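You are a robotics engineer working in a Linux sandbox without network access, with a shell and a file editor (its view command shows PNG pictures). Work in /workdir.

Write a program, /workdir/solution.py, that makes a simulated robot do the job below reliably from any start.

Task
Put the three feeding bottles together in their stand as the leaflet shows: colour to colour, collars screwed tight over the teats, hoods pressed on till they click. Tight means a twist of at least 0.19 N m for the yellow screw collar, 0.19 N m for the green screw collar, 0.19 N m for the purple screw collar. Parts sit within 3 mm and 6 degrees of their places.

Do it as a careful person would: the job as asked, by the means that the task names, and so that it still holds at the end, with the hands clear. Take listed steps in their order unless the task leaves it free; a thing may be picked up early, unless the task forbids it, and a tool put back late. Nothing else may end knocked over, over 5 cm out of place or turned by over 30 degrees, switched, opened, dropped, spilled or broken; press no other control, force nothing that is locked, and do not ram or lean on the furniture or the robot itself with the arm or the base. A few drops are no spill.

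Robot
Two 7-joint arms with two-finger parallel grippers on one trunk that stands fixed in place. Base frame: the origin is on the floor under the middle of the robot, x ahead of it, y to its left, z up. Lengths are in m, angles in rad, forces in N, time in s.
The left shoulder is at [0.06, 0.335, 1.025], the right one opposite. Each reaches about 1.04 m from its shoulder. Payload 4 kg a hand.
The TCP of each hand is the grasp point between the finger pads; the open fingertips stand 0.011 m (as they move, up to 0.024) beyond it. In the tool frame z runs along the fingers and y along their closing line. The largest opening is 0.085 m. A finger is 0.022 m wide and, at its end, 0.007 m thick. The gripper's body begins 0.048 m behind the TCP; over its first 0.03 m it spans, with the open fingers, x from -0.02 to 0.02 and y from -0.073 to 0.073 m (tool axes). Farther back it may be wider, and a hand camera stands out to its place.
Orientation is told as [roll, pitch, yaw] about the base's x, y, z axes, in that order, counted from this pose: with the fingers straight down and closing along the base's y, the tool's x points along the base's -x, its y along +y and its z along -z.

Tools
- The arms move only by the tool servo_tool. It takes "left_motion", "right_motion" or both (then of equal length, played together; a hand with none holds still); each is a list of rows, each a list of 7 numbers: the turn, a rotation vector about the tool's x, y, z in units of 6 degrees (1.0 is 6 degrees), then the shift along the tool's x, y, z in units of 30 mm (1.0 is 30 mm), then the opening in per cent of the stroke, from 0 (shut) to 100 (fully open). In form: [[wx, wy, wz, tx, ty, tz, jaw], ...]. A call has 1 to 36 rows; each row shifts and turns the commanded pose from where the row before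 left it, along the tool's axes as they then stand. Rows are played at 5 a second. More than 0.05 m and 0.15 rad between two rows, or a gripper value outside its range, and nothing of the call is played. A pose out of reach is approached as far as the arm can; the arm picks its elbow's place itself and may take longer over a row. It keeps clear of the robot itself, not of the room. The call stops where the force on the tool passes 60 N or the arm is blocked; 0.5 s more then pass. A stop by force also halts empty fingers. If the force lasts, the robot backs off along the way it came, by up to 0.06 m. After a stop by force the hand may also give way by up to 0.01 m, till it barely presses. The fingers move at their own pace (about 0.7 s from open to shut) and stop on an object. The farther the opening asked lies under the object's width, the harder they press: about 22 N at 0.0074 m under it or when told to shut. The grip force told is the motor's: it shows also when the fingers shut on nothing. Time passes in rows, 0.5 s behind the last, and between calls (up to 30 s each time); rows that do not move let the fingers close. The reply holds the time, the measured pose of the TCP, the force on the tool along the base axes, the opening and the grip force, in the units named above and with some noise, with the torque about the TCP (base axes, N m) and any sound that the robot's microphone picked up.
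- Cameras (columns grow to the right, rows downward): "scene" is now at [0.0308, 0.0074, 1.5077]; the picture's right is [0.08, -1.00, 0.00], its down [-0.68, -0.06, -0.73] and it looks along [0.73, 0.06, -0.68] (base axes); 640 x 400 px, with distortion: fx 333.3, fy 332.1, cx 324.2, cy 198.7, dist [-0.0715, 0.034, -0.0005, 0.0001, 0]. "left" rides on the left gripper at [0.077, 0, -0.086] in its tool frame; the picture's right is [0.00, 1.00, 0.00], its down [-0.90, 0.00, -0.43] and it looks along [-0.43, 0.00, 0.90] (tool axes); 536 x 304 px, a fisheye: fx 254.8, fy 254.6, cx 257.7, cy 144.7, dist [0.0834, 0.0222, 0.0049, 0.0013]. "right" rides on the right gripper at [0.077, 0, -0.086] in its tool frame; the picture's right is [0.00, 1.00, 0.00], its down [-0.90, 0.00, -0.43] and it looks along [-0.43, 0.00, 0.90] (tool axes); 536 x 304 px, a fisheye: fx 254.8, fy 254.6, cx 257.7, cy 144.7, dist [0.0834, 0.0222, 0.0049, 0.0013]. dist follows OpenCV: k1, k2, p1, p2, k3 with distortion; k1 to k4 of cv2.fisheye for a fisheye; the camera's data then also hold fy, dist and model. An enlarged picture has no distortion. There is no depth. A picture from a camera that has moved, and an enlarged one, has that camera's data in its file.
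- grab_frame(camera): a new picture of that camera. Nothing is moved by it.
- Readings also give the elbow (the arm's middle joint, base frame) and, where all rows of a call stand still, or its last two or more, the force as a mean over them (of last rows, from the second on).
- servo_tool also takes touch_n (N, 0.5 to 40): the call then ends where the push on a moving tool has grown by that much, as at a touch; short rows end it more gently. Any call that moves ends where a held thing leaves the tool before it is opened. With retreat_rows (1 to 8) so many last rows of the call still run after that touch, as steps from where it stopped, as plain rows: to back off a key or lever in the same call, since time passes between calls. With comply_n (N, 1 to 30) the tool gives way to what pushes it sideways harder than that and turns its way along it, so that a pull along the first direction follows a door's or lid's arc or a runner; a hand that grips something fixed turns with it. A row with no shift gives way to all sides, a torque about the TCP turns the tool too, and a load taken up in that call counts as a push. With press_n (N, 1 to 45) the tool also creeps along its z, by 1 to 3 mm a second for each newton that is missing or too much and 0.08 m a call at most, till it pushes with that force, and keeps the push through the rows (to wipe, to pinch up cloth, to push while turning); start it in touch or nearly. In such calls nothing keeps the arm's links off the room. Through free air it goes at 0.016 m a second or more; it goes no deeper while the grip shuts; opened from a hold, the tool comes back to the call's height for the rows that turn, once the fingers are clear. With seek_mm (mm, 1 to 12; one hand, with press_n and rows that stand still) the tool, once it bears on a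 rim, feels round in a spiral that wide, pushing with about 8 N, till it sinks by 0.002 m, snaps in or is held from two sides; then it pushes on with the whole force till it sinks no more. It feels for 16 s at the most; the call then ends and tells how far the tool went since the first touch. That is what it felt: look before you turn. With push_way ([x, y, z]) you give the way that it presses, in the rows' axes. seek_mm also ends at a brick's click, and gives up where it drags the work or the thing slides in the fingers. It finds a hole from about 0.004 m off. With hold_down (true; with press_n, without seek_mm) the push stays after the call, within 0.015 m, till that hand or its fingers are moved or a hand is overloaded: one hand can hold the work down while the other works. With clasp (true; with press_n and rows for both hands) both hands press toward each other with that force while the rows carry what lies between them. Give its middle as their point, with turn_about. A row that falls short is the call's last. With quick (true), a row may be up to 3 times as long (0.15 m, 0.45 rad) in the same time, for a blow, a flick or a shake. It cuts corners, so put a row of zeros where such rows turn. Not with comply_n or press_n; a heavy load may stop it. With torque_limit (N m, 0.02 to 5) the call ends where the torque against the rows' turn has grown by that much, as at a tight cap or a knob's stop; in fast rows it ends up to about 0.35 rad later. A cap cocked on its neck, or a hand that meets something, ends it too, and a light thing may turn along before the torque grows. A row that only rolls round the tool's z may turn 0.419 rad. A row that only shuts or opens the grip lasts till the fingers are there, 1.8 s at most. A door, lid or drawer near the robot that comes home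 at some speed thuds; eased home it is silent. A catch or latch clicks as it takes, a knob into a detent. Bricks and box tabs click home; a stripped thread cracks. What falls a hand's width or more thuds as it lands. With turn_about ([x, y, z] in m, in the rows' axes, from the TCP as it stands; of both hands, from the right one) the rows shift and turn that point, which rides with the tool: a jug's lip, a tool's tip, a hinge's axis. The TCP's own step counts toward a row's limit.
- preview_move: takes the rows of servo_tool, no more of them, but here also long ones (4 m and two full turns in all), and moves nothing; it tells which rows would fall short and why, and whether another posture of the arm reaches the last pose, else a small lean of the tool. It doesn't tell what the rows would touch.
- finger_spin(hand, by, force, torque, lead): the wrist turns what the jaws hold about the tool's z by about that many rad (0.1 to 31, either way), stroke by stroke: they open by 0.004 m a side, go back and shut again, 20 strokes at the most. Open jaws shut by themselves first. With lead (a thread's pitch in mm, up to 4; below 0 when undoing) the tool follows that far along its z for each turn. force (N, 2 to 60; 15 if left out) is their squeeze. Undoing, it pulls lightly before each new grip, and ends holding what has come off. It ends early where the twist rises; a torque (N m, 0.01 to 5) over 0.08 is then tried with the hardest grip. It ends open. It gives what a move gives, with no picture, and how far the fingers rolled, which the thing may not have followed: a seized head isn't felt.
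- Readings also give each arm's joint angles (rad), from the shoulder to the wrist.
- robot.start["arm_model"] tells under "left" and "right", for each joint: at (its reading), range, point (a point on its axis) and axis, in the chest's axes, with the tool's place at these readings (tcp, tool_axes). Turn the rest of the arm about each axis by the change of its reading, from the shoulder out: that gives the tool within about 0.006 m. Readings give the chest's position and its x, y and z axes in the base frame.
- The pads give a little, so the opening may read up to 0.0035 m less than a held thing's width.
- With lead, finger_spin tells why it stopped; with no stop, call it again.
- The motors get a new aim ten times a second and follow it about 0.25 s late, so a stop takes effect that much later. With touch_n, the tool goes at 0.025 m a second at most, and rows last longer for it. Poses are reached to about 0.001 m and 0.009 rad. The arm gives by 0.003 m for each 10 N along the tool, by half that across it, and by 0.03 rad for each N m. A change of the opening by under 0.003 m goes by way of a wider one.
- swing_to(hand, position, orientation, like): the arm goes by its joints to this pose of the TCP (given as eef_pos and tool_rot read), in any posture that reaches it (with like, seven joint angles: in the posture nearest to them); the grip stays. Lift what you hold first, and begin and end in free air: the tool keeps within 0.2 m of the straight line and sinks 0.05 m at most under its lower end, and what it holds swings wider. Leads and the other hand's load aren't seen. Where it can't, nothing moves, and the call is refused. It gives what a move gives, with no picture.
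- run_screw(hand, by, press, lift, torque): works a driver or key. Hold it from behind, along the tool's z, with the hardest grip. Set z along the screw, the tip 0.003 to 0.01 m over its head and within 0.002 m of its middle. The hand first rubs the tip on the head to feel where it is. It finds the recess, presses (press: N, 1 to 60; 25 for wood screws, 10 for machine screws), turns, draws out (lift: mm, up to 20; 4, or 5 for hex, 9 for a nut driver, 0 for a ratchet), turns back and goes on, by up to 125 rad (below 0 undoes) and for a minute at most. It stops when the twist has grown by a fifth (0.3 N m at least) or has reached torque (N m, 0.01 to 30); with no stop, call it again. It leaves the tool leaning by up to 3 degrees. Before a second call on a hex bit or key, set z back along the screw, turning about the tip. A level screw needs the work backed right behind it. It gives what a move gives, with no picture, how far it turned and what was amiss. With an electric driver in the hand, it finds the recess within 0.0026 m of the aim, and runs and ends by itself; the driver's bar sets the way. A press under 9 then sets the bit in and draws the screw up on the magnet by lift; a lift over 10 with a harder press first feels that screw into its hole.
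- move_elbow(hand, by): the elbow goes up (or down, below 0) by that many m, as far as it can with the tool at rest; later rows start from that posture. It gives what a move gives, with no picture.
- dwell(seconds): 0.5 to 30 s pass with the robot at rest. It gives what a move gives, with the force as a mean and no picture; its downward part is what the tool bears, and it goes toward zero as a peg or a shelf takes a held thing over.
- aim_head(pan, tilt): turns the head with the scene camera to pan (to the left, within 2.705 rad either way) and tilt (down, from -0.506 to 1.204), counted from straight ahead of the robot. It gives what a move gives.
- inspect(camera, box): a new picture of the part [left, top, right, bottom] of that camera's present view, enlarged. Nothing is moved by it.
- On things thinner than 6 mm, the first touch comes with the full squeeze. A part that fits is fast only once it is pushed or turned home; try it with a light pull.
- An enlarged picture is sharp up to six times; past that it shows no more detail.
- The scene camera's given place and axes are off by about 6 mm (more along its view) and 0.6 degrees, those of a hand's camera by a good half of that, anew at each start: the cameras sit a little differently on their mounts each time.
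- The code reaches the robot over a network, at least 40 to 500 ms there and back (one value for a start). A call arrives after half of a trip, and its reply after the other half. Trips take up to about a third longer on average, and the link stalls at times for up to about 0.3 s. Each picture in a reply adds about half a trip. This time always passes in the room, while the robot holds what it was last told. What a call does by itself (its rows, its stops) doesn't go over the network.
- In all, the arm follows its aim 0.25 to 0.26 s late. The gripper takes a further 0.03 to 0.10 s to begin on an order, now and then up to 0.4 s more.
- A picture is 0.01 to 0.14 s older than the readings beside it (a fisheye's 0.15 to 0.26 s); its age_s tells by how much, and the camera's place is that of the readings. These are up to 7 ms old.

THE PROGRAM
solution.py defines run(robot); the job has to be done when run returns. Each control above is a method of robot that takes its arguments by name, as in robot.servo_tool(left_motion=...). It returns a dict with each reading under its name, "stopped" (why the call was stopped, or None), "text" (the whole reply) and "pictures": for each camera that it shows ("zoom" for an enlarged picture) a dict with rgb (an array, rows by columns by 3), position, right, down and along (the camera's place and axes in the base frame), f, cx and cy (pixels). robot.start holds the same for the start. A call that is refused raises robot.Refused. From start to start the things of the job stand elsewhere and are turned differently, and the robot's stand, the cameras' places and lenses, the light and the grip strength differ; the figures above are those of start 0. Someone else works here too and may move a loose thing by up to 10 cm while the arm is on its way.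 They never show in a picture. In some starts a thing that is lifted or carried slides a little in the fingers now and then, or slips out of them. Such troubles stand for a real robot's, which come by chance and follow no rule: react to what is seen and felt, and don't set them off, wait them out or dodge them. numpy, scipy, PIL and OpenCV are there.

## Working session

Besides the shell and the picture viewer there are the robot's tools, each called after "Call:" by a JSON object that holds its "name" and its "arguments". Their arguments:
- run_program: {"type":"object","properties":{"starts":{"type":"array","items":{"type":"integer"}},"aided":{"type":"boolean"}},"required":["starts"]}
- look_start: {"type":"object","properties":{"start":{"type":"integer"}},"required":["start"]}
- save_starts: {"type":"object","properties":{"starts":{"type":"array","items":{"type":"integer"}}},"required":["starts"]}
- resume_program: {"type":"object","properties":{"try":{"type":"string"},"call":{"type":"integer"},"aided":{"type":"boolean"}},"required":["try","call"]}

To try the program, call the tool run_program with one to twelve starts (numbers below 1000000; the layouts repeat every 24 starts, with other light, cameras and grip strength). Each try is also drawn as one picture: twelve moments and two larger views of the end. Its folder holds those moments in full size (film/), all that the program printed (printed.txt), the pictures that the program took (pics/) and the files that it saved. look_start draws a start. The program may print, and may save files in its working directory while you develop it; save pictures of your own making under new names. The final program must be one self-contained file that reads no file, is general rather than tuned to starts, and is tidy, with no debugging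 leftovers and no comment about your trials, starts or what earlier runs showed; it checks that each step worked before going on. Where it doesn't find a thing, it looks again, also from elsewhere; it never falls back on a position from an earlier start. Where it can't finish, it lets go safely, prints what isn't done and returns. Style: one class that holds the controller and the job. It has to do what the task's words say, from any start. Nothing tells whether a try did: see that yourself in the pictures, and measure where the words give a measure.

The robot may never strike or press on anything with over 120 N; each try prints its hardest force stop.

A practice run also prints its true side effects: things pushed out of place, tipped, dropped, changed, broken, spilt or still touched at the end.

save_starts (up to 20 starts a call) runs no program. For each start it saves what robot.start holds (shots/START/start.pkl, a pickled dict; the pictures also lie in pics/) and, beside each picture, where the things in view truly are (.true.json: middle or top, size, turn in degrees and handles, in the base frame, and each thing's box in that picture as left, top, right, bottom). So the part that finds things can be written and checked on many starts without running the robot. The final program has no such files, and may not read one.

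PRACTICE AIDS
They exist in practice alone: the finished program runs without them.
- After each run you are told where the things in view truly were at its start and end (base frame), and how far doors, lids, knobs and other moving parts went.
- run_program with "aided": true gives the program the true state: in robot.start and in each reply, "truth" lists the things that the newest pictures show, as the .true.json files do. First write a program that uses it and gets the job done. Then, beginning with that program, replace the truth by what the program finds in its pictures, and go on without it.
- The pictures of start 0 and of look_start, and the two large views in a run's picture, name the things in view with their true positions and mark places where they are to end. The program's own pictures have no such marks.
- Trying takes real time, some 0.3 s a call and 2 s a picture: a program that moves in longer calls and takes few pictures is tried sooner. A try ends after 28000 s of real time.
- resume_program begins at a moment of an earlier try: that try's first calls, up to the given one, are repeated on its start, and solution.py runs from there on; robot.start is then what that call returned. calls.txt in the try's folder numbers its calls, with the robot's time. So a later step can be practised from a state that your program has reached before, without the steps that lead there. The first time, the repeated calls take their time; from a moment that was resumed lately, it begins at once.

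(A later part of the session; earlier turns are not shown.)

```bash
cd /workdir && cat src/c_move.py
```

```text
class BottleJob:
    """The controller of both arms, and the job."""

    def __init__(self, robot):
        self.robot = robot
        self.state = robot.start
        self.jaw = {hand: STROKE for hand in HANDS}
        self.mount = {hand: np.zeros(6) for hand in HANDS}
        self.midway = {hand: [0.0] for hand in HANDS}
        self.white = {hand: np.full(3, 200.0) for hand in HANDS}
        self.parked = set()
        self.stuck = set()
        self.table = COUNTER_GUESS
        self.rings = {}
        self.calibrated = False
        self.parts = []
        self.clutter = KDTree(np.empty((0, 3)))
        self.vacated = []
        self.last_seen = None
        self.searches = 0
        self.fitted = {}
        self.tight = set()
        self.held = None
        self.clicked = False
        self.troubles = 0

    @staticmethod
    def require(condition, trouble):
        if not condition:
            raise RuntimeError(trouble)

    # ------------------------------------------------------------------ motion

    def command(self, control, **arguments):
        """Gives a motion command, listens for a click and notices if the held part is lost."""
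        self.state = control(**arguments)
        self.clicked |= "snap" in self.state["text"]
        held = self.held
        if held and ("left the tool" in (self.state["stopped"] or "")
                     or self.state[held.hand + "_opening"] < PARTS[held.part.kind].width / 4):
            held.part.foot, self.held = self.held_part().foot, None
            self.forget(held.part)
            raise RuntimeError(f"the {named(held.part)} slipped out of the fingers")

    def frame(self, hand):
        turn = Rotation.from_euler("xyz", self.state[hand + "_tool_rot"]).as_matrix()
        return np.array(self.state[hand + "_eef_pos"]), turn @ TOOL_AT_ZERO

    def pose(self, hand):
        tcp, tool = self.frame(hand)
        heading = np.arctan2(tool[0, 1], -tool[1, 1])
        if abs(heading) > 2.4 and heading * SIDE[hand] * self.state[hand + "_joint angles"][6] > 0:
            heading -= 2 * np.pi * np.sign(heading)
        return np.array([*tcp, heading, np.arctan2(tool[2, 0], -tool[2, 2])])

    def centred(self, hand, poses):
        """The poses with the point that the camera has seen midway between the fingers in the TCP's place."""
        poses = np.array(poses)
        poses[..., :3] -= axes(poses[..., 3], poses[..., 4])[..., 1] * np.median(self.midway[hand])
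        return poses

    def rows(self, hand, poses, rest):
        """The servo rows that lead from the measured pose through these poses and then stand still."""
        tcp, tool = self.frame(hand)
        rows = []
        for pose in poses:
            turned = axes(*pose[3:])
            turn = Rotation.from_matrix(tool.T @ turned).as_rotvec()
            rows.append([*turn / (6 * DEG), *tool.T @ (pose[:3] - tcp) / 0.03])
            tcp, tool = pose[:3], turned
        return [[*map(float, row), 100 * self.jaw[hand] / STROKE] for row in rows + [[0] * 6] * rest]

    def play(self, hand, poses, rest=0, **options):
        """Takes the hand through closely spaced poses; tells whether it got there unhindered."""
        self.parked.discard(hand)
        size = 36 - rest
        for i in range(0, max(len(poses), 1), size):
            rows = self.rows(hand, poses[i:i + size], rest if i + size >= len(poses) else 0)
            self.command(self.robot.servo_tool, **{hand + "_motion": rows}, **options)
            if self.state["stopped"] or "out of reach" in self.state["text"]:
                return False
        return True

    def move(self, hand, *goals, step=0.044, rest=0, **options):
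        """Takes the hand in straight lines from goal to goal, gently if it carries something."""
        step, turn = (min(step, 0.012), 0.07) if self.held and self.held.hand == hand else (step, 0.13)
        return self.play(hand, in_steps([self.pose(hand), *goals], step, turn), rest, **options)

    def go(self, hand, *goals, **options):
        """A move through free air, which has to arrive."""
        self.move(hand, *goals, **options)
        self.require(not self.state["stopped"], f"the {hand} hand was stopped on its way")
        miss = self.pose(hand) - goals[-1]
        if np.linalg.norm(miss[:3]) > 0.012 or np.abs(miss[3:]).max() > 0.05:
            self.stuck.add(hand)
            raise RuntimeError(f"the {hand} hand did not get where it was sent")

    def set_jaw(self, hand, opening):
        self.jaw[hand] = opening
        self.play(hand, [], rest=1)
        return self.state[hand + "_opening"]

    def swing(self, hand, pose, flipped=False):
        """Brings the arm by its joints into the elbow-up posture for this pose."""
        turn = Rotation.from_matrix(axes(*pose[3:]) @ TOOL_AT_ZERO).as_euler("xyz")
        self.parked.discard(hand)
        try:
            self.command(self.robot.swing_to, hand=hand, position=pose[:3].tolist(), orientation=turn.tolist(),
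                         like=posture(hand, pose, flipped)[0].tolist())
        except self.robot.Refused:
            self.go(hand, pose)

    def hub(self, hand):
        return np.array([0.48, SIDE[hand] * 0.33, self.table + PARK_HEIGHT - 0.02, 0, 5 * DEG])

    def level_hub(self, hand):
        return np.array([0.62, SIDE[hand] * 0.25, self.table + PARK_HEIGHT - 0.03, -SIDE[hand] * 12 * DEG, 76 * DEG])

    def climb(self, hand, pose):
        """Poses straight above the given one, up to the height for travelling."""
        top = self.table + TRAVEL_HEIGHT
        return [raised(hand, pose, z) for z in (pose[2] + 0.05, pose[2] + 0.10) if z < top - 0.02] + (
            [raised(hand, pose, top)] if pose[2] < top - 0.005 else [])

    def way(self, hand, goal):
        """The poses that lead up from where the hand is, across over the top of everything and down to the goal."""
        up = [self.hub(hand)] if hand in self.parked else self.climb(hand, self.pose(hand))
        down = self.climb(hand, goal)[::-1] + [goal]
        return up + route(hand, up[-1] if up else self.pose(hand), down[0]) + down[1:]

    def park(self, hand):
        if hand in self.parked:
            return
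        aside = np.array([0.34, SIDE[hand] * 0.63, self.table + PARK_HEIGHT, SIDE[hand] * 30 * DEG, 0])
        self.straighten(hand)
        self.go(hand, *self.way(hand, self.hub(hand)), aside)
        self.parked.add(hand)

    def straighten(self, hand):
        """Brings the arm back to its usual posture if it has got stuck or has wound itself up."""
        joints = self.state[hand + "_joint angles"]
        if hand in self.stuck or abs(joints[2]) > 1.2 or abs(joints[4]) > 2.4 or joints[5] < 0:
            self.move(hand, *self.way(hand, self.hub(hand)))
            self.require(not self.state["stopped"], f"the {hand} hand was stopped on its way")
            self.stuck.discard(hand)
            self.swing(hand, self.hub(hand))

    def travel(self, hand, goal, **options):
        """Takes the hand to the goal with the other hand out of the way."""
        self.park(OTHER[hand])
        self.straighten(hand)
        self.go(hand, *self.way(hand, goal), **options)

    def home_in(self, hand, goal, point, drops):
        """Comes down on the goal in steps, each correcting where the given tool-frame point stands.

        The arm wanders a little with every move, so small sideways misses are averaged rather than chased.
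        """
        aim = goal[:3] + axes(*goal[3:]) @ point
        for count, drop in enumerate(drops):
            tcp, tool = self.frame(hand)
            miss = aim + drop * UP - (tcp + tool @ point)
            if np.linalg.norm(miss[:2]) < 0.0015:
                miss[:2] /= count + 2
            if np.linalg.norm(miss) > 0.0005 and not self.shift(hand, miss, rest=1, touch_n=4):
                return False
        return True

    def shift(self, hand, by, step=0.01, rest=0, **options):
        """Moves the hand in a straight line, without turning it; tells whether it got there unhindered."""
        count = int(np.linalg.norm(by) / step) + 1
        jaw = 100 * self.jaw[hand] / STROKE
        row = [0, 0, 0, *map(float, self.frame(hand)[1].T @ by / count / 0.03), jaw]
        self.command(self.robot.servo_tool, **{hand + "_motion": [row] * count + [[0] * 6 + [jaw]] * rest}, **options)
        return not self.state["stopped"] and "out of reach" not in self.state["text"]

    # ---------------------------------------------------------------- planning

    def obstacles(self, but=()):
        """The stand and the parts as upright cylinders: x, y, radius, top."""
        ends = self.rings[COLOURS[0]], self.rings[COLOURS[-1]]
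        found = [[*centre[:2], 0.045, centre[2]] for centre in np.linspace(*ends, 7)]
        for part in self.parts:
            if not any(part is other for other in but):
                found += cylinders(part)
        return np.array(found)

    def clearance(self, points, obstacles):
        """The least distance from each set of points to the obstacles."""
        least = np.full(points.shape[:-2], 1.0)
        low, high = points.reshape(-1, 3).min(0), points.reshape(-1, 3).max(0)
        for x, y, radius, top in obstacles:
            if (low[:2] - 0.08 < [x, y]).all() and (high[:2] + 0.08 > [x, y]).all():
                out = np.hypot(points[..., 0] - x, points[..., 1] - y) - radius
                over = points[..., 2] - top
                gap = np.hypot(np.maximum(out, 0), np.maximum(over, 0)) + np.minimum(np.maximum(out, over), 0)
                least = np.minimum(least, gap.min(-1))
        return least

    def overhang(self, points):
        """A cost for coming near the clutter, or reaching out beyond the job's things, where more of it may stand."""
        places = [part.foot[:2] for part in self.parts] + [place[:2] for place in self.vacated]
        places += [(ring + 0.07 * way)[:2] for ring in self.rings.values() for way in level(np.arange(8) * np.pi / 4)]
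        hull = ConvexHull(places + [(0, -0.9), (0, 0.9), (0.38, -0.7), (0.38, 0.7)]).equations
        beyond = (points[..., :2] @ hull[:, :2].T + hull[:, 2]).max(-1)
        allowed = np.interp(points[..., 2] - self.table, [0.16, 0.18, 0.28, 0.30], [0.025, 0.05, 0.05, 0.13])
        gap = self.clutter.query(points, distance_upper_bound=0.055)[0].min(-1)
        return excess(beyond - allowed, 0, 0.02).max(-1) + excess(-gap, -0.055, 0.006)

    def crowding(self, poses, opening, but=()):
        """A cost for how near the hand comes to things in these poses; infinite where it would touch them."""
        points = placed(hand_points(opening), poses)
        gap = self.clearance(points, self.obstacles(but))
        return np.where(gap > 0.002, excess(-gap, -0.016, 0.005) + self.overhang(points), np.inf)

    def parts_at(self, place):
        return [part for part in self.parts if apart(part.foot, place) < 0.02]

    def stack(self, colour):
        return [part for (_, place), part in self.fitted.items() if place == colour]

    def effort(self, hand, poses, opening, straight, but):
        """A cost for coming down to each pose and going up again, the lowest stretch without leaning further."""
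        heights = poses[..., 2] + 0.05, poses[..., 2] + 0.10, self.table + TRAVEL_HEIGHT
        above = [raised(hand, poses, z) for z in heights]
        cost = np.max([strain(hand, way) for way in (poses, lifted(poses, straight), *above)], 0)
        cost += ((above[-1][..., 4] - poses[..., 4]) / (15 * DEG)) ** 2
        able = np.isfinite(cost)
        if able.any():
            cost[able] += np.max([self.crowding(way[able], opening, but) for way in (poses, *above[:2])], 0)
        return cost

    def grasps(self, hand, kind, foot, straight, but, rims=()):
        """For each lean, the best pose to hold such a part standing at this foot, and its cost."""
        shape = PARTS[kind]
        headings = bearing(hand, foot) + HEADINGS
        poses = grasp_poses(foot, shape.pads, shape.width, headings, LEANS[:, None])
        cost = self.effort(hand, poses, shape.opening, straight, but) + 0.1 * HEADINGS ** 2
        for direction, distance, weight in rims:
            askew = headings - direction
            reach = (shape.opening / 2 + 0.007) * np.abs(np.sin(askew)) + 0.013 * np.abs(np.cos(askew))
            cost += weight * np.clip((reach - distance + 0.006) / 0.008, 0, 1.5)
        return poses[np.arange(len(LEANS)), cost.argmin(1)], cost.min(1)

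    def plan_carry(self, part, goal, below, hands=HANDS):
        """The hand and the two poses, of equal lean, that take a standing part to the goal most easily."""
        plans = []
        for hand in hands:
            picks, pick_cost = self.grasps(hand, part.kind, part.foot, 0.02, self.parts_at(part.foot), part.rims)
            puts, put_cost = self.grasps(hand, part.kind, goal, 0.05, [part, *below])
            between = np.linspace(*raised(hand, [picks, puts], self.table + TRAVEL_HEIGHT), 5)
            cost = pick_cost + put_cost + 0.5 * strain(hand, between).max(0) + (LEANS / (25 * DEG)) ** 2
            if part.kind == "bottle":
                # At a greater lean the camera looks into the bottle's mouth and cannot see it tilt in the fingers.
                cost += excess(LEANS, 18 * DEG, 4 * DEG)
            best = cost.argmin()
            plans.append(SimpleNamespace(hand=hand, pick=picks[best], put=puts[best], goal=goal, cost=cost[best]))
        return min(plans, key=lambda plan: plan.cost)

    def pinches(self, hand, part, points, headings, floors):
        """Poses, by point, heading and lean, that have the point between the pads.

        With them: how far each was raised to keep the fingertips over that point's floor and the hand over
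        a tray's rim, and its cost.
        """
        shape, girth = PARTS[part.kind], 2 * PARTS[part.kind].bulk[0][0]
        heading, lean = np.broadcast_arrays(headings[..., None], RIGHTING_LEANS)
        tcp = points[:, None, None] - axes(heading, lean)[..., 2] * (fingertip(girth) - 0.009)
        corners = hand_points(girth)
        floors = np.where(corners[:, 2] > -0.03, floors[:, None, None, None], self.table + TRAY_RIM + 0.002)
        lift = np.maximum((floors - axes(0, RIGHTING_LEANS)[:, 2] @ corners.T).max(-1) - tcp[..., 2], 0)
        poses = np.concatenate([tcp + lift[..., None] * UP, heading[..., None], lean[..., None]], -1)
        return poses, lift, self.effort(hand, poses, shape.opening, 0.02, [part]) + ((lean - 8 * DEG) / (35 * DEG)) ** 2

    def righting_picks(self, hand, part):
        """The poses in which this hand can take a fallen part, and their costs.

        The fingers close across its axis, or askew if there is no room for that; beside the stand, they can
        take a bottle by its upper half.
        """
        shape, inverted = PARTS[part.kind], tilt(part) > 165 * DEG
        centre = part.foot + shape.waists[0] * part.axis
        under = [top for *spot, radius, top in self.obstacles([part])
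                 if top < centre[2] and apart(centre[:2], spot) < radius + 0.01]
        floor = max(part.foot[2] - underside(part.kind, part.axis) + 0.004, max(under, default=0) + 0.002,
                    self.table + TRAY_RIM + 0.0015 if part.rims else 0)
        askews = [0] if inverted else [0, 12, -12] if part.kind == "bottle" else [0, 22, -22, 45, -45, 67, -67, 90]
        floors = {floor, max(floor, self.table + RING_HEIGHT + 0.001) if part.kind == "bottle" else floor}
        waist, askew, floors = np.array(list(product(shape.waists, np.array(askews) * DEG, floors))).T
        points = part.foot + np.outer(waist + (tallness(part.kind) / 2 - waist) * np.sin(askew) ** 2, part.axis)
        ahead = bearing(hand, points)[:, None]
        lengthwise = wrapped(np.arctan2(part.axis[1], part.axis[0]) + askew[:, None] + [0, np.pi] - ahead)
        poses, lift, cost = self.pinches(hand, part, points, ahead + (HEADINGS if inverted else lengthwise), floors)
        cost += (lift / 0.006) ** 2 + (70 * (shape.waists[0] - waist + np.abs(askew)))[:, None, None]
        able = np.isfinite(cost) & (lift < 0.014)
        return poses[able], cost[able]

    def righting_puts(self, hand, part):
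        """The poses in which this hand can let go of a part over a free place, those places, and the costs.

        Each has three costs: if the part will stand, and if it will lie pointing with or against the heading
        and has to be taken again.
        """
        def risk(place):
            """A part may roll when it is let go: a tray holds it, and the counter's edge is on the robot's side."""
            return 2 * (place[2] < self.table + 0.002) + excess(self.rings[COLOURS[1]][0] - place[0], 0, 0.04)

        shape, length = PARTS[part.kind], tallness(part.kind)
        places = np.array(sorted(self.free_places(part), key=lambda place: risk(place) - SIDE[hand] * 5 * place[1])[:5])
        headings = bearing(hand, places)[:, None] + HEADINGS[1::2]
        points = places + max(shape.waists[0], 0.028) * UP
        poses, lift, cost = self.pinches(hand, part, points, headings, places[:, 2])
        cost += (lift * length / 0.0006) ** 2 + np.array([risk(place) for place in places])[:, None, None]
        ends = places[:, None, None] + level(headings)[:, :, None] * np.linspace(-0.7, 0.7, 5)[:, None] * length
        room = excess(-self.clearance(ends + 0.005 * UP, self.obstacles([part])), -shape.bulk[0][0] - 0.02, 0.005)
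        again = [cost + np.minimum(cost[..., np.abs(RIGHTING_LEANS - lean).argmin()] + room, 40)[..., None]
                 for lean in (-24 * DEG, 56 * DEG)]
        able = np.isfinite(cost)
        return poses[able], places[np.nonzero(able)[0]], [each[able] for each in (cost, *again)]

    def plan_righting(self, part, hands=HANDS):
        """The hand, and the poses in which it takes a fallen part and lets go of it as nearly upright as it can."""
        shape, plans = PARTS[part.kind], [SimpleNamespace(cost=np.inf)]
        for hand in hands if self.free_places(part) else ():
            picks, pick_cost = self.righting_picks(hand, part)
            puts, places, (standing, ahead, back) = self.righting_puts(hand, part)
            slope = np.copysign(tilt(part), level(picks[:, 3]) @ part.axis)
            left = wrapped((slope + picks[:, 4])[:, None] - puts[:, 4])
            lying = np.where(left > 0, ahead, back) + 60 + np.minimum((np.abs(left) / DEG - 84) ** 2 / 30, 30)
            cost = pick_cost[:, None] + np.minimum(standing + 2 * (left / shape.rocking) ** 6, lying)
            i, k = np.unravel_index(np.argsort(cost, None)[:3000], cost.shape)
            if len(i):
                between = np.linspace(*raised(hand, [picks[i], puts[k]], self.table + TRAVEL_HEIGHT), 9)
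                total = cost[i, k] + 0.5 * strain(hand, between).max(0)
                i, k = i[total.argmin()], k[total.argmin()]
                plans.append(SimpleNamespace(hand=hand, pick=picks[i], put=puts[k], goal=places[k], cost=total.min()))
                self.note(f"plan {hand} left {left[i, k] / DEG:.0f} pick cost {pick_cost[i]:.0f} total {total.min():.0f}")
        return min(plans, key=lambda plan: plan.cost)

    def plan_view(self, hand, target, height, slants, tilts, like, unlike=None):
        """A pose at that height, near the given one, from which the camera sees the target.

        The line of sight is to slant from the vertical by an angle within slants, and to pass the tool's z
        on the fingers' side by an angle within tilts. Given another camera place, it is to differ from that one's.
        """
        headings = bearing(hand, target) + np.arange(-120, 121, 10) * DEG
        grid = np.array(list(product(headings, np.arange(0, 51, 5) * DEG, np.linspace(*tilts, 5) * DEG)))
        slant = grid[:, 1] - grid[:, 2]
        wanted = (np.abs(slant) >= slants[0] * DEG - 1e-6) & (np.abs(slant) <= slants[1] * DEG + 1e-6)
        (heading, lean, _), slant = grid[wanted].T, slant[wanted]
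        offset = axes(heading, lean) @ CAMERA
        drop = self.table + height + offset[:, 2] - target[2]
        camera = target + UP * drop[:, None] - level(heading) * (drop * np.tan(slant))[:, None]
        poses = np.column_stack([camera - offset, heading, lean])
        cost = strain(hand, poses) + 0.5 * np.sum((poses[:, 3:] - like[3:]) ** 2, 1)
        cost += self.overhang(placed(hand_points(STROKE)[::3], poses))
        others = self.obstacles(self.parts_at(target))
        sight = target + np.linspace(0.1, 0.6, 11)[:, None] * (camera - target)[:, None]
        cost += excess(-self.clearance(sight, others[others[:, 3] > target[2] + 0.02].reshape(-1, 4)), -0.04, 0.01)
        if unlike is not None:
            cost += excess(unit(camera - target) @ unit(unlike - target), np.cos(30 * DEG), 0.02)
        return poses[cost.argmin()]

    def plan_twist(self, colour):
        """Which hand holds the bottle from the side, and between which poses the other one turns the collar."""
        bottle, collar = self.fitted["bottle", colour], self.fitted["collar", colour]
        stack, shape, plans = self.stack(colour), PARTS["collar"], []
        for hand in HANDS:
            headings = bearing(hand, collar.foot) + np.arange(-130, 131, 5) * DEG
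            leans = np.array([0, 5, 10, 15, 20, 27, 34]) * DEG
            turns = grasp_poses(collar.foot, (0.0, 0.013), shape.width, headings, leans[:, None])
            cost = np.maximum(strain(hand, turns), strain(hand, lifted(turns, 0.01)))
            overhead = np.minimum(strain(hand, at_height(turns, self.table + TRAVEL_HEIGHT)), 1e3)
            able = np.isfinite(cost)
            if not able.any():
                continue
            cost[able] += self.crowding(turns[able], shape.opening, stack)
            points = hand_points(shape.opening)
            points[points[:, 0] > 0.06, 2] += 0.015
            points = placed(points, turns[able])
            for hold in self.holds(OTHER[hand], bottle, stack):
                total = cost.copy()
                gap = self.gap_to_hand(points, hold.pose)
                total[able] += np.where(gap > 0.006, excess(-gap, -0.016, 0.005), np.inf)
                for steps in (20, 18, 16, 14, 12, 10, 8, 6):
                    worst = np.lib.stride_tricks.sliding_window_view(total, steps + 1, axis=1).max(-1)
                    worst += (leans[:, None] / (15 * DEG)) ** 2
                    i, k = np.unravel_index(worst.argmin(), worst.shape)
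                    entry = k + np.argmin((total[i] + overhead[i])[k:k + steps + 1])
                    plans.append(SimpleNamespace(hand=hand, hold=hold, headings=(headings[k + steps], headings[k]),
                                                 entry=headings[entry], lean=leans[i],
                                                 cost=worst[i, k] + hold.cost + 60 / steps))
        return min(plans, key=lambda plan: plan.cost, default=SimpleNamespace(cost=np.inf))

    def holds(self, hand, bottle, stack):
        """The best few ways for this hand to hold the bottle from the side."""
        heading, lean = np.array(list(product(np.arange(-90, 91, 6) * DEG, np.array([68, 73, 78]) * DEG))).T
        along = axes(heading, lean)[:, :, 2]
        poses = np.column_stack([bottle.foot + 0.062 * UP - 0.008 * along, heading, lean])
        backs = poses - np.column_stack([0.07 * along, 0 * along[:, :2]])
        crowding = np.maximum(self.crowding(poses, PARTS["collar"].opening, stack),
                              self.crowding(backs, PARTS["collar"].opening, stack))
        cost = crowding + 0.3 * np.maximum(strain(hand, poses, True), strain(hand, lifted(backs, 0.1), True))
        cost += excess(SIDE[hand] * heading, 0.2, 0.2) + heading ** 2
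        return [SimpleNamespace(pose=poses[i], back=backs[i], cost=cost[i])
                for i in np.argsort(cost)[:12] if np.isfinite(cost[i])]

    def gap_to_hand(self, points, pose):
        """The least distance from each set of points to the hand that holds a bottle, its fingers left out."""
        local = (points - pose[:3]) @ axes(*pose[3:])
        boxes = hand_boxes(PARTS["bottle"].width)[8:]
        return np.min([np.linalg.norm(np.maximum(np.maximum(low - local, local - high), 0), axis=-1).min(-1)
                       for low, high in boxes], 0)
```

```bash
cd /workdir && cat src/e_job.py src/f_tail.py
```

```text
    # ---------------------------------------------------------------- handling

    def observe(self, hand, target, like, slants=(0, 26)):
        """Takes the hand to where its camera has a good view of the target."""
        self.travel(hand, self.plan_view(hand, target, TRAVEL_HEIGHT, slants, (8, 32), like), rest=3)

    def lower(self, hand, pose, rest=0):
        """Comes down on the pose from above, stopping at any touch; tells whether it got there."""
        here = self.pose(hand)
        way = [step for step in self.climb(hand, pose)[::-1] if step[2] < here[2] + 0.005]
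        if np.abs(here - (way + [pose])[0]).max() > 0.01 and here[2] > self.table + TRAVEL_HEIGHT - 0.01:
            self.go(hand, way.pop(0) if way else pose)
        return self.move(hand, *way, pose, step=0.02, rest=rest, touch_n=4)

    def withdraw(self, hand, straight=0.03):
        """Takes the hand up from among the things, at first without turning it."""
        if self.pose(hand)[2] < self.table + TRAVEL_HEIGHT - straight:
            self.shift(hand, straight * UP)
        if self.climb(hand, self.pose(hand)):
            self.go(hand, *self.climb(hand, self.pose(hand)), step=0.025)

    def expect(self, hand, part):
        """Makes sure that a loose part is still where it was; if it is not, its place is unknown from now on."""
        if not self.locate(hand, part):
            self.forget(part)
            raise RuntimeError(f"the {named(part)} is no longer where it was")

    def pick(self, hand, part, like, planner):
        """Takes a loose part, by the plan that the planner makes once its place is measured; returns that plan."""
        shape = PARTS[part.kind]
        self.jaw[hand], part.level = shape.opening, False
        self.observe(hand, middle(part), like, (22, 34) if part.kind == "bottle" and not has_fallen(part) else (0, 26))
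        self.expect(hand, part)
        plan, seen = planner(), middle(part)
        self.require(np.isfinite(plan.cost), f"the {hand} hand cannot get at the {named(part)}")
        self.note(f"PICK {named(part)} {hand} cost {plan.cost:.1f} pick {plan.pick} put {plan.put}")
        over = 0.05 if has_fallen(part) else tallness(part.kind) - shape.pads[0] + 0.012
        arrived = self.lower(hand, lifted(plan.pick, over), rest=2)
        self.expect(hand, part)
        self.require(apart(middle(part), seen) < 0.006, f"the {named(part)} has moved")
        pose = self.centred(hand, plan.pick + np.r_[middle(part) - seen, 0, 0])
        arrived = arrived and self.home_in(hand, pose, np.zeros(3), (0.011, 0))
        if not arrived or self.state[hand + "_contact_force"][2] > 2.5:
            side = np.sign(self.state[hand + "_torque"][:2] @ level(pose[3])[:2])
            part.rims.append((pose[3] + side * np.pi / 2, shape.opening / 2 + 0.002, 12))
            raise RuntimeError(f"a finger came down on something beside the {named(part)}")
        narrowest, widest = ((shape.width / 3, 2 * shape.bulk[0][0] + 0.005) if has_fallen(part)
                             else (shape.width - 0.005, shape.width + 0.003))
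        self.require(narrowest < self.set_jaw(hand, 0) < widest, f"the fingers missed the {named(part)}")
        tcp, tool = self.frame(hand)
        self.held = SimpleNamespace(hand=hand, part=part, foot=(part.foot - tcp) @ tool, axis=part.axis @ tool)
        if not has_fallen(part):
            self.held.foot[1] = np.median(self.midway[hand])
            self.check_grip(standing=True)
        if part.level and not self.on_stand(part):
            self.vacated.append(part.foot.copy())
        self.withdraw(hand, 0.02)
        return plan

    def holding_pose(self, goal, heading):
        """The pose in which the held part stands upright with its foot at the goal."""
        lean = np.arctan2(self.held.axis[0], -self.held.axis[2])
        return np.array([*goal - axes(heading, lean) @ self.held.foot, heading, lean])

    def insert(self, goal, heading):
        """Lowers the held part onto its seat, trying round about if it catches; tells whether it is on."""
        hand, kind = self.held.hand, self.held.part.kind
        entry, self.clicked = PARTS[kind].entry, False
        for offset in [0, 0, 0, *0.0013 * level(np.array([0, 3, 1, 4, 2, 5]) * np.pi / 3)]:
            self.check_grip()
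            self.require(abs(self.held.axis[1]) < np.sin(4.5 * DEG), f"the {kind} has slid askew in the fingers")
            pose = self.holding_pose(goal + offset, heading)
            if abs(self.pose(hand)[4] - pose[4]) > 1.5 * DEG:
                self.go(hand, lifted(pose, entry + 0.014))
            if self.home_in(hand, pose, self.held.foot, (entry + 0.008, entry + 0.003)):
                touched = not self.shift(hand, -(entry + 0.008) * UP, step=0.0015, touch_n=3)
                self.note(f"INSERT {kind} gap {(self.held_part().foot - goal) * 1e3} force {self.state[hand + '_contact_force']}")
                self.require(touched or self.clicked, f"there is nothing where the {kind} belongs")
                if self.press_home(hand, goal) if kind == "hood" else self.is_down(goal):
                    return True
            self.shift(hand, (goal[2] + entry + 0.016 - self.held_part().foot[2]) * UP, rest=2)
        return False

    def is_down(self, goal):
        """Whether the held part is at its seat's height, and not just pushed up in the fingers."""
        if self.held_part().foot[2] > goal[2] + 0.002:
            return False
        self.check_grip()
        return self.held_part().foot[2] < goal[2] + 0.0025

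    def press_home(self, hand, goal):
        """Presses the held hood down until it clicks; tells whether it did."""
        for _ in range(6):
            if self.clicked or self.held_part().foot[2] < goal[2] - 0.003 or self.state[hand + "_contact_force"][2] > 25:
                break
            self.shift(hand, -0.002 * UP, rest=1)
        return self.clicked

    def let_go(self):
        hand, part = self.held.hand, self.held.part
        part.foot, part.axis, part.rims, self.held = self.held_part().foot, UP, [], None
        self.set_jaw(hand, PARTS[part.kind].opening)
        self.withdraw(hand)

    def on_stand(self, part):
        return min(apart(middle(part), ring) for ring in self.rings.values()) < 0.05

    def free_places(self, part):
        """The places that parts were taken from and that have room for this one."""
        others = self.obstacles([part])
        return [place for place in self.vacated if self.clearance(place[None] + 0.005 * UP, others) > 0.03]

    def set_down(self, place, heading, lean):
        """Lowers the held part over a place until it touches and lets go; a tipped one has to be found anew."""
        hand, part, tool = self.held.hand, self.held.part, axes(heading, lean)
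        turned = altered(part, foot=tool @ self.held.foot, axis=tool @ self.held.axis)
        bottom = at_height(middle(turned), turned.foot[2] - underside(part.kind, turned.axis))
        pose, tipped = np.r_[place + 0.012 * UP - bottom, heading, lean], has_fallen(part) or has_fallen(turned)
        self.travel(hand, raised(hand, pose, self.table + TRAVEL_HEIGHT))
        body = hand_points(STROKE)
        room = placed(body[body[:, 2] < -0.05], pose)[:, 2].min() - self.table - TRAY_RIM
        if self.lower(hand, lifted(pose, max(-room, 0))) and room > 0.002:
            self.shift(hand, -min(room, 0.024) * UP, step=0.0015, touch_n=3)
        self.let_go()
        if tipped:
            self.forget(part)
            self.go(hand, raised(hand, self.pose(hand) * [1, 1, 1, 1, 0], self.pose(hand)[2]))

    def put_down(self):
        """Puts the held part on the free place that is easiest to get at, standing if the grip allows it."""
        hand, part = self.held.hand, self.held.part
        self.check_grip()
        lean = np.clip(self.holding_pose(part.foot, 0.0)[4], LEANS[0] - 8 * DEG, LEANS[-1] + 8 * DEG)
        nearest, options = np.abs(LEANS - lean).argmin(), []
        for place in self.free_places(part) or [at_height(part.foot, self.table)]:
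            poses, costs = self.grasps(hand, part.kind, place, 0.02, [part])
            options.append((min(costs[nearest], 1e3) + apart(place, self.pose(hand)[:3]), place, poses[nearest, 3]))
        self.set_down(*min(options, key=lambda option: option[0])[1:], lean)

    def seat(self, kind, colour):
        """Where the foot of that part belongs."""
        centre = self.stack(colour)[-1].foot if self.stack(colour) else self.rings[colour]
        return np.array([*centre[:2], self.table + HOLE_FLOOR + PARTS[kind].seat])

    def locate_seat(self, hand, colour, like):
        """Measures the ring of that colour, or the topmost part in it; looks again from elsewhere if need be."""
        for turn in (0, 1, -1, 0):
            top = self.stack(colour)[-1] if self.stack(colour) else None
            self.observe(hand, middle(top) if top else self.rings[colour], like + [0, 0, 0, turn, 0],
                         (22, 34) if top and top.kind == "bottle" else (0, 26))
            if self.locate(hand, top) if top else self.locate_ring(hand, colour):
                return
            if turn == -1:
                self.find_stand(hand)
        if top and top.kind != "hood" and colour not in self.tight:
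            self.forget(top)
        raise RuntimeError(f"the {colour} place in the stand does not look as it should")

    def fit(self, part, colour, plan):
        """Takes a loose part to its place in the stand."""
        hand, kind = plan.hand, part.kind
        self.jaw[hand] = PARTS[kind].opening
        self.locate_seat(hand, colour, plan.put)
        goal = self.seat(kind, colour)
        put = self.pick(hand, part, plan.pick, lambda: self.plan_carry(part, goal, self.stack(colour), [hand])).put
        self.travel(hand, raised(hand, put, self.table + TRAVEL_HEIGHT), rest=2)
        self.check_grip()
        over = self.holding_pose(goal + (PARTS[kind].entry + 0.02) * UP, put[3])
        self.require(self.lower(hand, over, rest=2) and self.insert(goal, put[3]),
                     f"the {named(part)} does not go onto its place")
        self.let_go()
        for turn in (0, 1):
            self.observe(hand, middle(part), put + [0, 0, 0, turn, 0], (22, 34) if kind == "bottle" else (12, 30))
            if self.is_seated(hand, part, goal) or kind == "hood":
                self.fitted[kind, colour], part.level = part, True
                return
        self.forget(part)
        raise RuntimeError(f"the {named(part)} does not sit right")

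    def set_aside(self, part):
        """Moves a standing part to a place left free by another one; tells whether there was a way to."""
        plans = [self.plan_carry(part, place, []) for place in self.free_places(part) if apart(place, part.foot) > 0.03]
        plan = min(plans, key=lambda plan: plan.cost, default=SimpleNamespace(cost=np.inf))
        if np.isfinite(plan.cost):
            self.pick(plan.hand, part, plan.pick, lambda: self.plan_carry(part, plan.goal, [], [plan.hand]))
            self.vacated = [place for place in self.vacated if apart(place, part.foot) > 0.02]
            self.put_down()
        return np.isfinite(plan.cost)

    def stand_up(self, part):
        """Turns a fallen part upright, or as far that way as one grip allows; tells whether there was a way to."""
        first = self.plan_righting(part)
        if np.isfinite(first.cost):
            hand = first.hand
            plan = self.pick(hand, part, first.pick, lambda: self.plan_righting(part, [hand]))
            self.note(f"RIGHTING {named(part)} tilt {tilt(part) / DEG:.0f} lean {plan.pick[4] / DEG:.0f} > {plan.put[4] / DEG:.0f} cost {plan.cost:.0f} askew {np.arcsin(self.held.axis[1]) / DEG:.0f}")
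            self.set_down(plan.goal, *plan.put[3:])
        return np.isfinite(first.cost)

    def make_room(self, part):
        """Stands a part in a free place; where no hand can get at it, does so with a neighbour that is in the way."""
        self.troubles += 1
        for each in sorted(self.loose(), key=lambda other: apart(middle(other), middle(part))):
            if apart(middle(each), middle(part)) < 0.12 and (self.stand_up if has_fallen(each) else self.set_aside)(each):
                return
        self.forget(part)
        raise RuntimeError(f"no hand can get at the {named(part)}")

    # -------------------------------------------------------------- tightening

    def take_hold(self, hand, hold, bottle):
        """Comes down beside the bottle and grips it from the side, so that it cannot turn in the stand."""
        planned = bottle.foot.copy()
        self.require(self.move(hand, hold.back, step=0.02, rest=3, touch_n=4), "something is in the holding hand's way")
        self.locate(hand, bottle)
        self.require(apart(bottle.foot, planned) < 0.008, f"the {named(bottle)} has moved")
        pose = self.centred(hand, hold.pose + np.r_[bottle.foot - planned, 0, 0])
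        self.require(self.move(hand, pose, step=0.02, touch_n=3) and self.home_in(hand, pose, np.zeros(3), (0,))
                     and abs(self.set_jaw(hand, 0) - PARTS["bottle"].width) < 0.005,
                     f"the fingers missed the {named(bottle)}")

    def give_up_hold(self, hand, hold):
        self.set_jaw(hand, PARTS["bottle"].opening)
        back = at_height(hold.back, max(hold.back[2], self.pose(hand)[2]))
        self.go(hand, back, at_height(back, self.table + PARK_HEIGHT - 0.04), step=0.03)
        self.go(hand, self.level_hub(hand))
        self.swing(hand, self.hub(hand))
        self.park(hand)

    def twist(self, hand, centre):
        """The torque about the upright through the centre with which the hand was last resisted."""
        lever = self.frame(hand)[0] - centre
        return self.state[hand + "_torque"][2] + np.cross(lever, self.state[hand + "_contact_force"])[2]

    def screw(self, hand, plan, collar):
        """Turns the collar in strokes, and in small steps once it resists, until it is tight."""
        shape, (first, last) = PARTS["collar"], plan.headings
        foot = np.array([*collar.foot[:2], self.table + HOLE_FLOOR + COLLAR_HOME])

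        def gripping(heading):
            sunk = THREAD_PITCH * (first - heading) / (2 * np.pi)
            poses = grasp_poses(foot - np.multiply.outer(sunk, UP), (0.0, 0.013), shape.width, heading, plan.lean)
            return self.centred(hand, poses)

        def back_to(end):
            self.set_jaw(hand, shape.opening)
            start = self.pose(hand)[3]
            self.play(hand, gripping(np.linspace(start, end, int(abs(end - start) / 0.13) + 2)[1:]))

        self.require(self.lower(hand, lifted(gripping(plan.entry), 0.008)), "something is in the turning hand's way")
        down, twists = (-UP @ axes(first, plan.lean)).tolist(), []
        for count in range(int(3 * 2 * np.pi / (first - last))):
            back_to(first)
            self.home_in(hand, gripping(first), np.zeros(3), (0,))
            self.require(abs(self.set_jaw(hand, 0) - shape.width) < 0.005, f"the fingers missed the {named(collar)}")
            press = dict(press_n=5, push_way=down) if count * (first - last) < 1.5 * np.pi else {}
            self.play(hand, gripping(np.linspace(first, last, int((first - last) / 0.13) + 2)[1:]), torque_limit=0.15, **press)
            resisted = self.state["stopped"] or self.twist(hand, foot) > 0.12
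            while resisted and self.pose(hand)[3] > last - 5 * DEG:
                self.play(hand, [gripping(self.pose(hand)[3] - 3 * DEG)], rest=2)
                twists.append(self.twist(hand, foot))
                self.note(f"stroke {count} twist {twists[-1]:.2f}")
                if any(len(twists) >= steps and np.median(twists[-steps:]) > least for steps, least in TIGHT_TWISTS):
                    collar.foot[2] = foot[2]
                    return back_to(plan.entry)
        raise RuntimeError(f"the {named(collar)} does not get tight")

    def tighten(self, colour):
        """Screws a collar tight with one hand while the other holds its bottle."""
        collar, plan = self.fitted["collar", colour], self.plan_twist(colour)
        self.require(np.isfinite(plan.cost), f"the hands cannot both get at the {colour} bottle")
        hand, holder = plan.hand, OTHER[plan.hand]
        self.note(f"TIGHTEN {colour} {hand} cost {plan.cost:.1f} headings {np.degrees(plan.headings)} entry {plan.entry / DEG:.0f} lean {plan.lean / DEG:.0f}")
        for each in HANDS:
            self.park(each)
        self.jaw[hand], self.jaw[holder] = PARTS["collar"].opening, PARTS["bottle"].opening
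        self.go(holder, self.hub(holder))
        self.swing(holder, self.level_hub(holder), flipped=True)
        try:
            self.go(holder, at_height(plan.hold.back, self.table + PARK_HEIGHT - 0.04), lifted(plan.hold.back, 0.09))
            self.take_hold(holder, plan.hold, self.fitted["bottle", colour])
            over = grasp_poses(collar.foot, (0.0, 0.013), PARTS["collar"].width, plan.entry, plan.lean)
            self.go(hand, self.hub(hand), raised(hand, over, self.table + TRAVEL_HEIGHT), rest=3)
            self.require(self.locate(hand, collar), f"the {named(collar)} is not to be seen on its bottle")
            self.screw(hand, plan, collar)
            self.tight.add(colour)
        finally:
            self.clear(hand)
            self.park(hand)
            self.give_up_hold(holder, plan.hold)

    # --------------------------------------------------------------------- job

    def loose(self, kinds=KINDS):
        return [part for part in self.parts
                if part.kind in kinds and not any(part is other for other in self.fitted.values())]

    def choose(self, kind):
        """The next part of this kind, its colour and its plan: the farthest one that is easy, else the easiest."""
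        options = []
        for part in sorted(self.loose([kind]), key=lambda part: (has_fallen(part), -part.foot[0])):
            for colour in COLOURS:
                if (kind, colour) in self.ready() and part.colour in (colour, None):
                    plan = self.plan_carry(part, self.seat(kind, colour), self.stack(colour))
                    plan.cost = np.inf if has_fallen(part) else plan.cost
                    options.append((part, colour, plan))
            if any(plan.cost < 8 for _, _, plan in options):
                break
        return min(options[::-1], key=lambda option: option[2].cost)

    def walled_in(self, part):
        """Whether the part will be hard to take once the parts before it stand in the stand."""
        if has_fallen(part) or min(apart(part.foot, ring) for ring in self.rings.values()) > 0.16:
            return False
        earlier = KINDS[:KINDS.index(part.kind)]
        present = self.parts
        self.parts = self.loose(KINDS[KINDS.index(part.kind):]) + [
            SimpleNamespace(kind=kind, foot=self.seat(kind, colour), axis=UP) for kind in earlier for colour in COLOURS]
        cost = min(self.grasps(hand, part.kind, part.foot, 0.02, [part])[1].min() for hand in HANDS)
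        self.parts = present
        return cost > 10

    def assemble(self, kind):
        """Fits one part of this kind, or clears the way for that."""
        for part in filter(self.on_stand, self.loose()):
            return self.make_room(part)
        if kind == "bottle" and self.fitted:
            for part in filter(self.walled_in, self.loose(KINDS[1:])):
                self.set_aside(part)
        part, colour, plan = self.choose(kind)
        self.note(f"FIT {colour} {kind} {plan.hand} cost {plan.cost:.1f} pick {plan.pick} put {plan.put}")
        if np.isfinite(plan.cost):
            self.fit(part, colour, plan)
        else:
            self.make_room(part)

    def to_do(self):
        """The steps that are left, in their order, each with its colour."""
        done = {*self.fitted, *(("tightening", colour) for colour in self.tight)}
        return [step for step in product((*KINDS[:3], "tightening", KINDS[3]), COLOURS) if step not in done]

    def ready(self):
        """The steps that are next for their bottle and have their part at hand."""
        at_hand = {(part.kind, colour) for part in self.loose() for colour in COLOURS if part.colour in (colour, None)}
        first = {colour: step for step, colour in self.to_do()[::-1]}
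        return [(step, colour) for step, colour in self.to_do()
                if first[colour] == step and (step == "tightening" or (step, colour) in at_hand)]

    def get_ready(self):
        """Lifts both hands and turns their cameras to the front."""
        for hand in HANDS:
            start, hub = self.pose(hand), self.hub(hand)
            up = at_height(start, max(start[2], self.table + PARK_HEIGHT))
            self.go(hand, up, np.r_[hub[:2], up[2:]], at_height(hub, up[2]))

    def clear(self, hand):
        """Leaves the hand empty, open and above the things."""
        holding = self.held and self.held.hand == hand
        if self.jaw[hand] == 0 and not holding:
            self.set_jaw(hand, min(self.state[hand + "_opening"] + 0.012, STROKE))
        if hand in self.stuck:
            self.straighten(hand)
        self.withdraw(hand)
        if holding:
            self.put_down()

    def advance(self):
        """Does the next step, after putting right what a failed one has left behind."""
        for hand in HANDS:
            self.clear(hand)
        if not self.calibrated:
            self.get_ready()
            self.survey()
        if self.missing() and not (self.searches and self.ready()):
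            self.search()
        elif self.ready()[0][0] == "tightening":
            self.tighten(self.ready()[0][1])
        else:
            self.assemble(self.ready()[0][0])

    def attempt(self, action):
        """Tells whether the action went through without trouble."""
        try:
            action()
        except (RuntimeError, self.robot.Refused) as trouble:
            self.troubles += 1
            print(f"Trouble: {trouble}.")
            return False
        return True

    def retire(self):
        for hand in HANDS:
            self.clear(hand)
        for hand in HANDS:
            self.park(hand)

    def run(self):
        while self.to_do() and (self.ready() or self.searches < 3) and self.troubles < MOST_TROUBLES:
            self.attempt(self.advance)
        any(self.attempt(self.retire) for _ in range(3))
        left = ", ".join(f"{colour} {step}" for step, colour in self.to_do())
        print(f"Not done: {left}." if left else "All three bottles are together: collars tight, hoods clicked on.")


def run(robot):
    BottleJob(robot).run()
```

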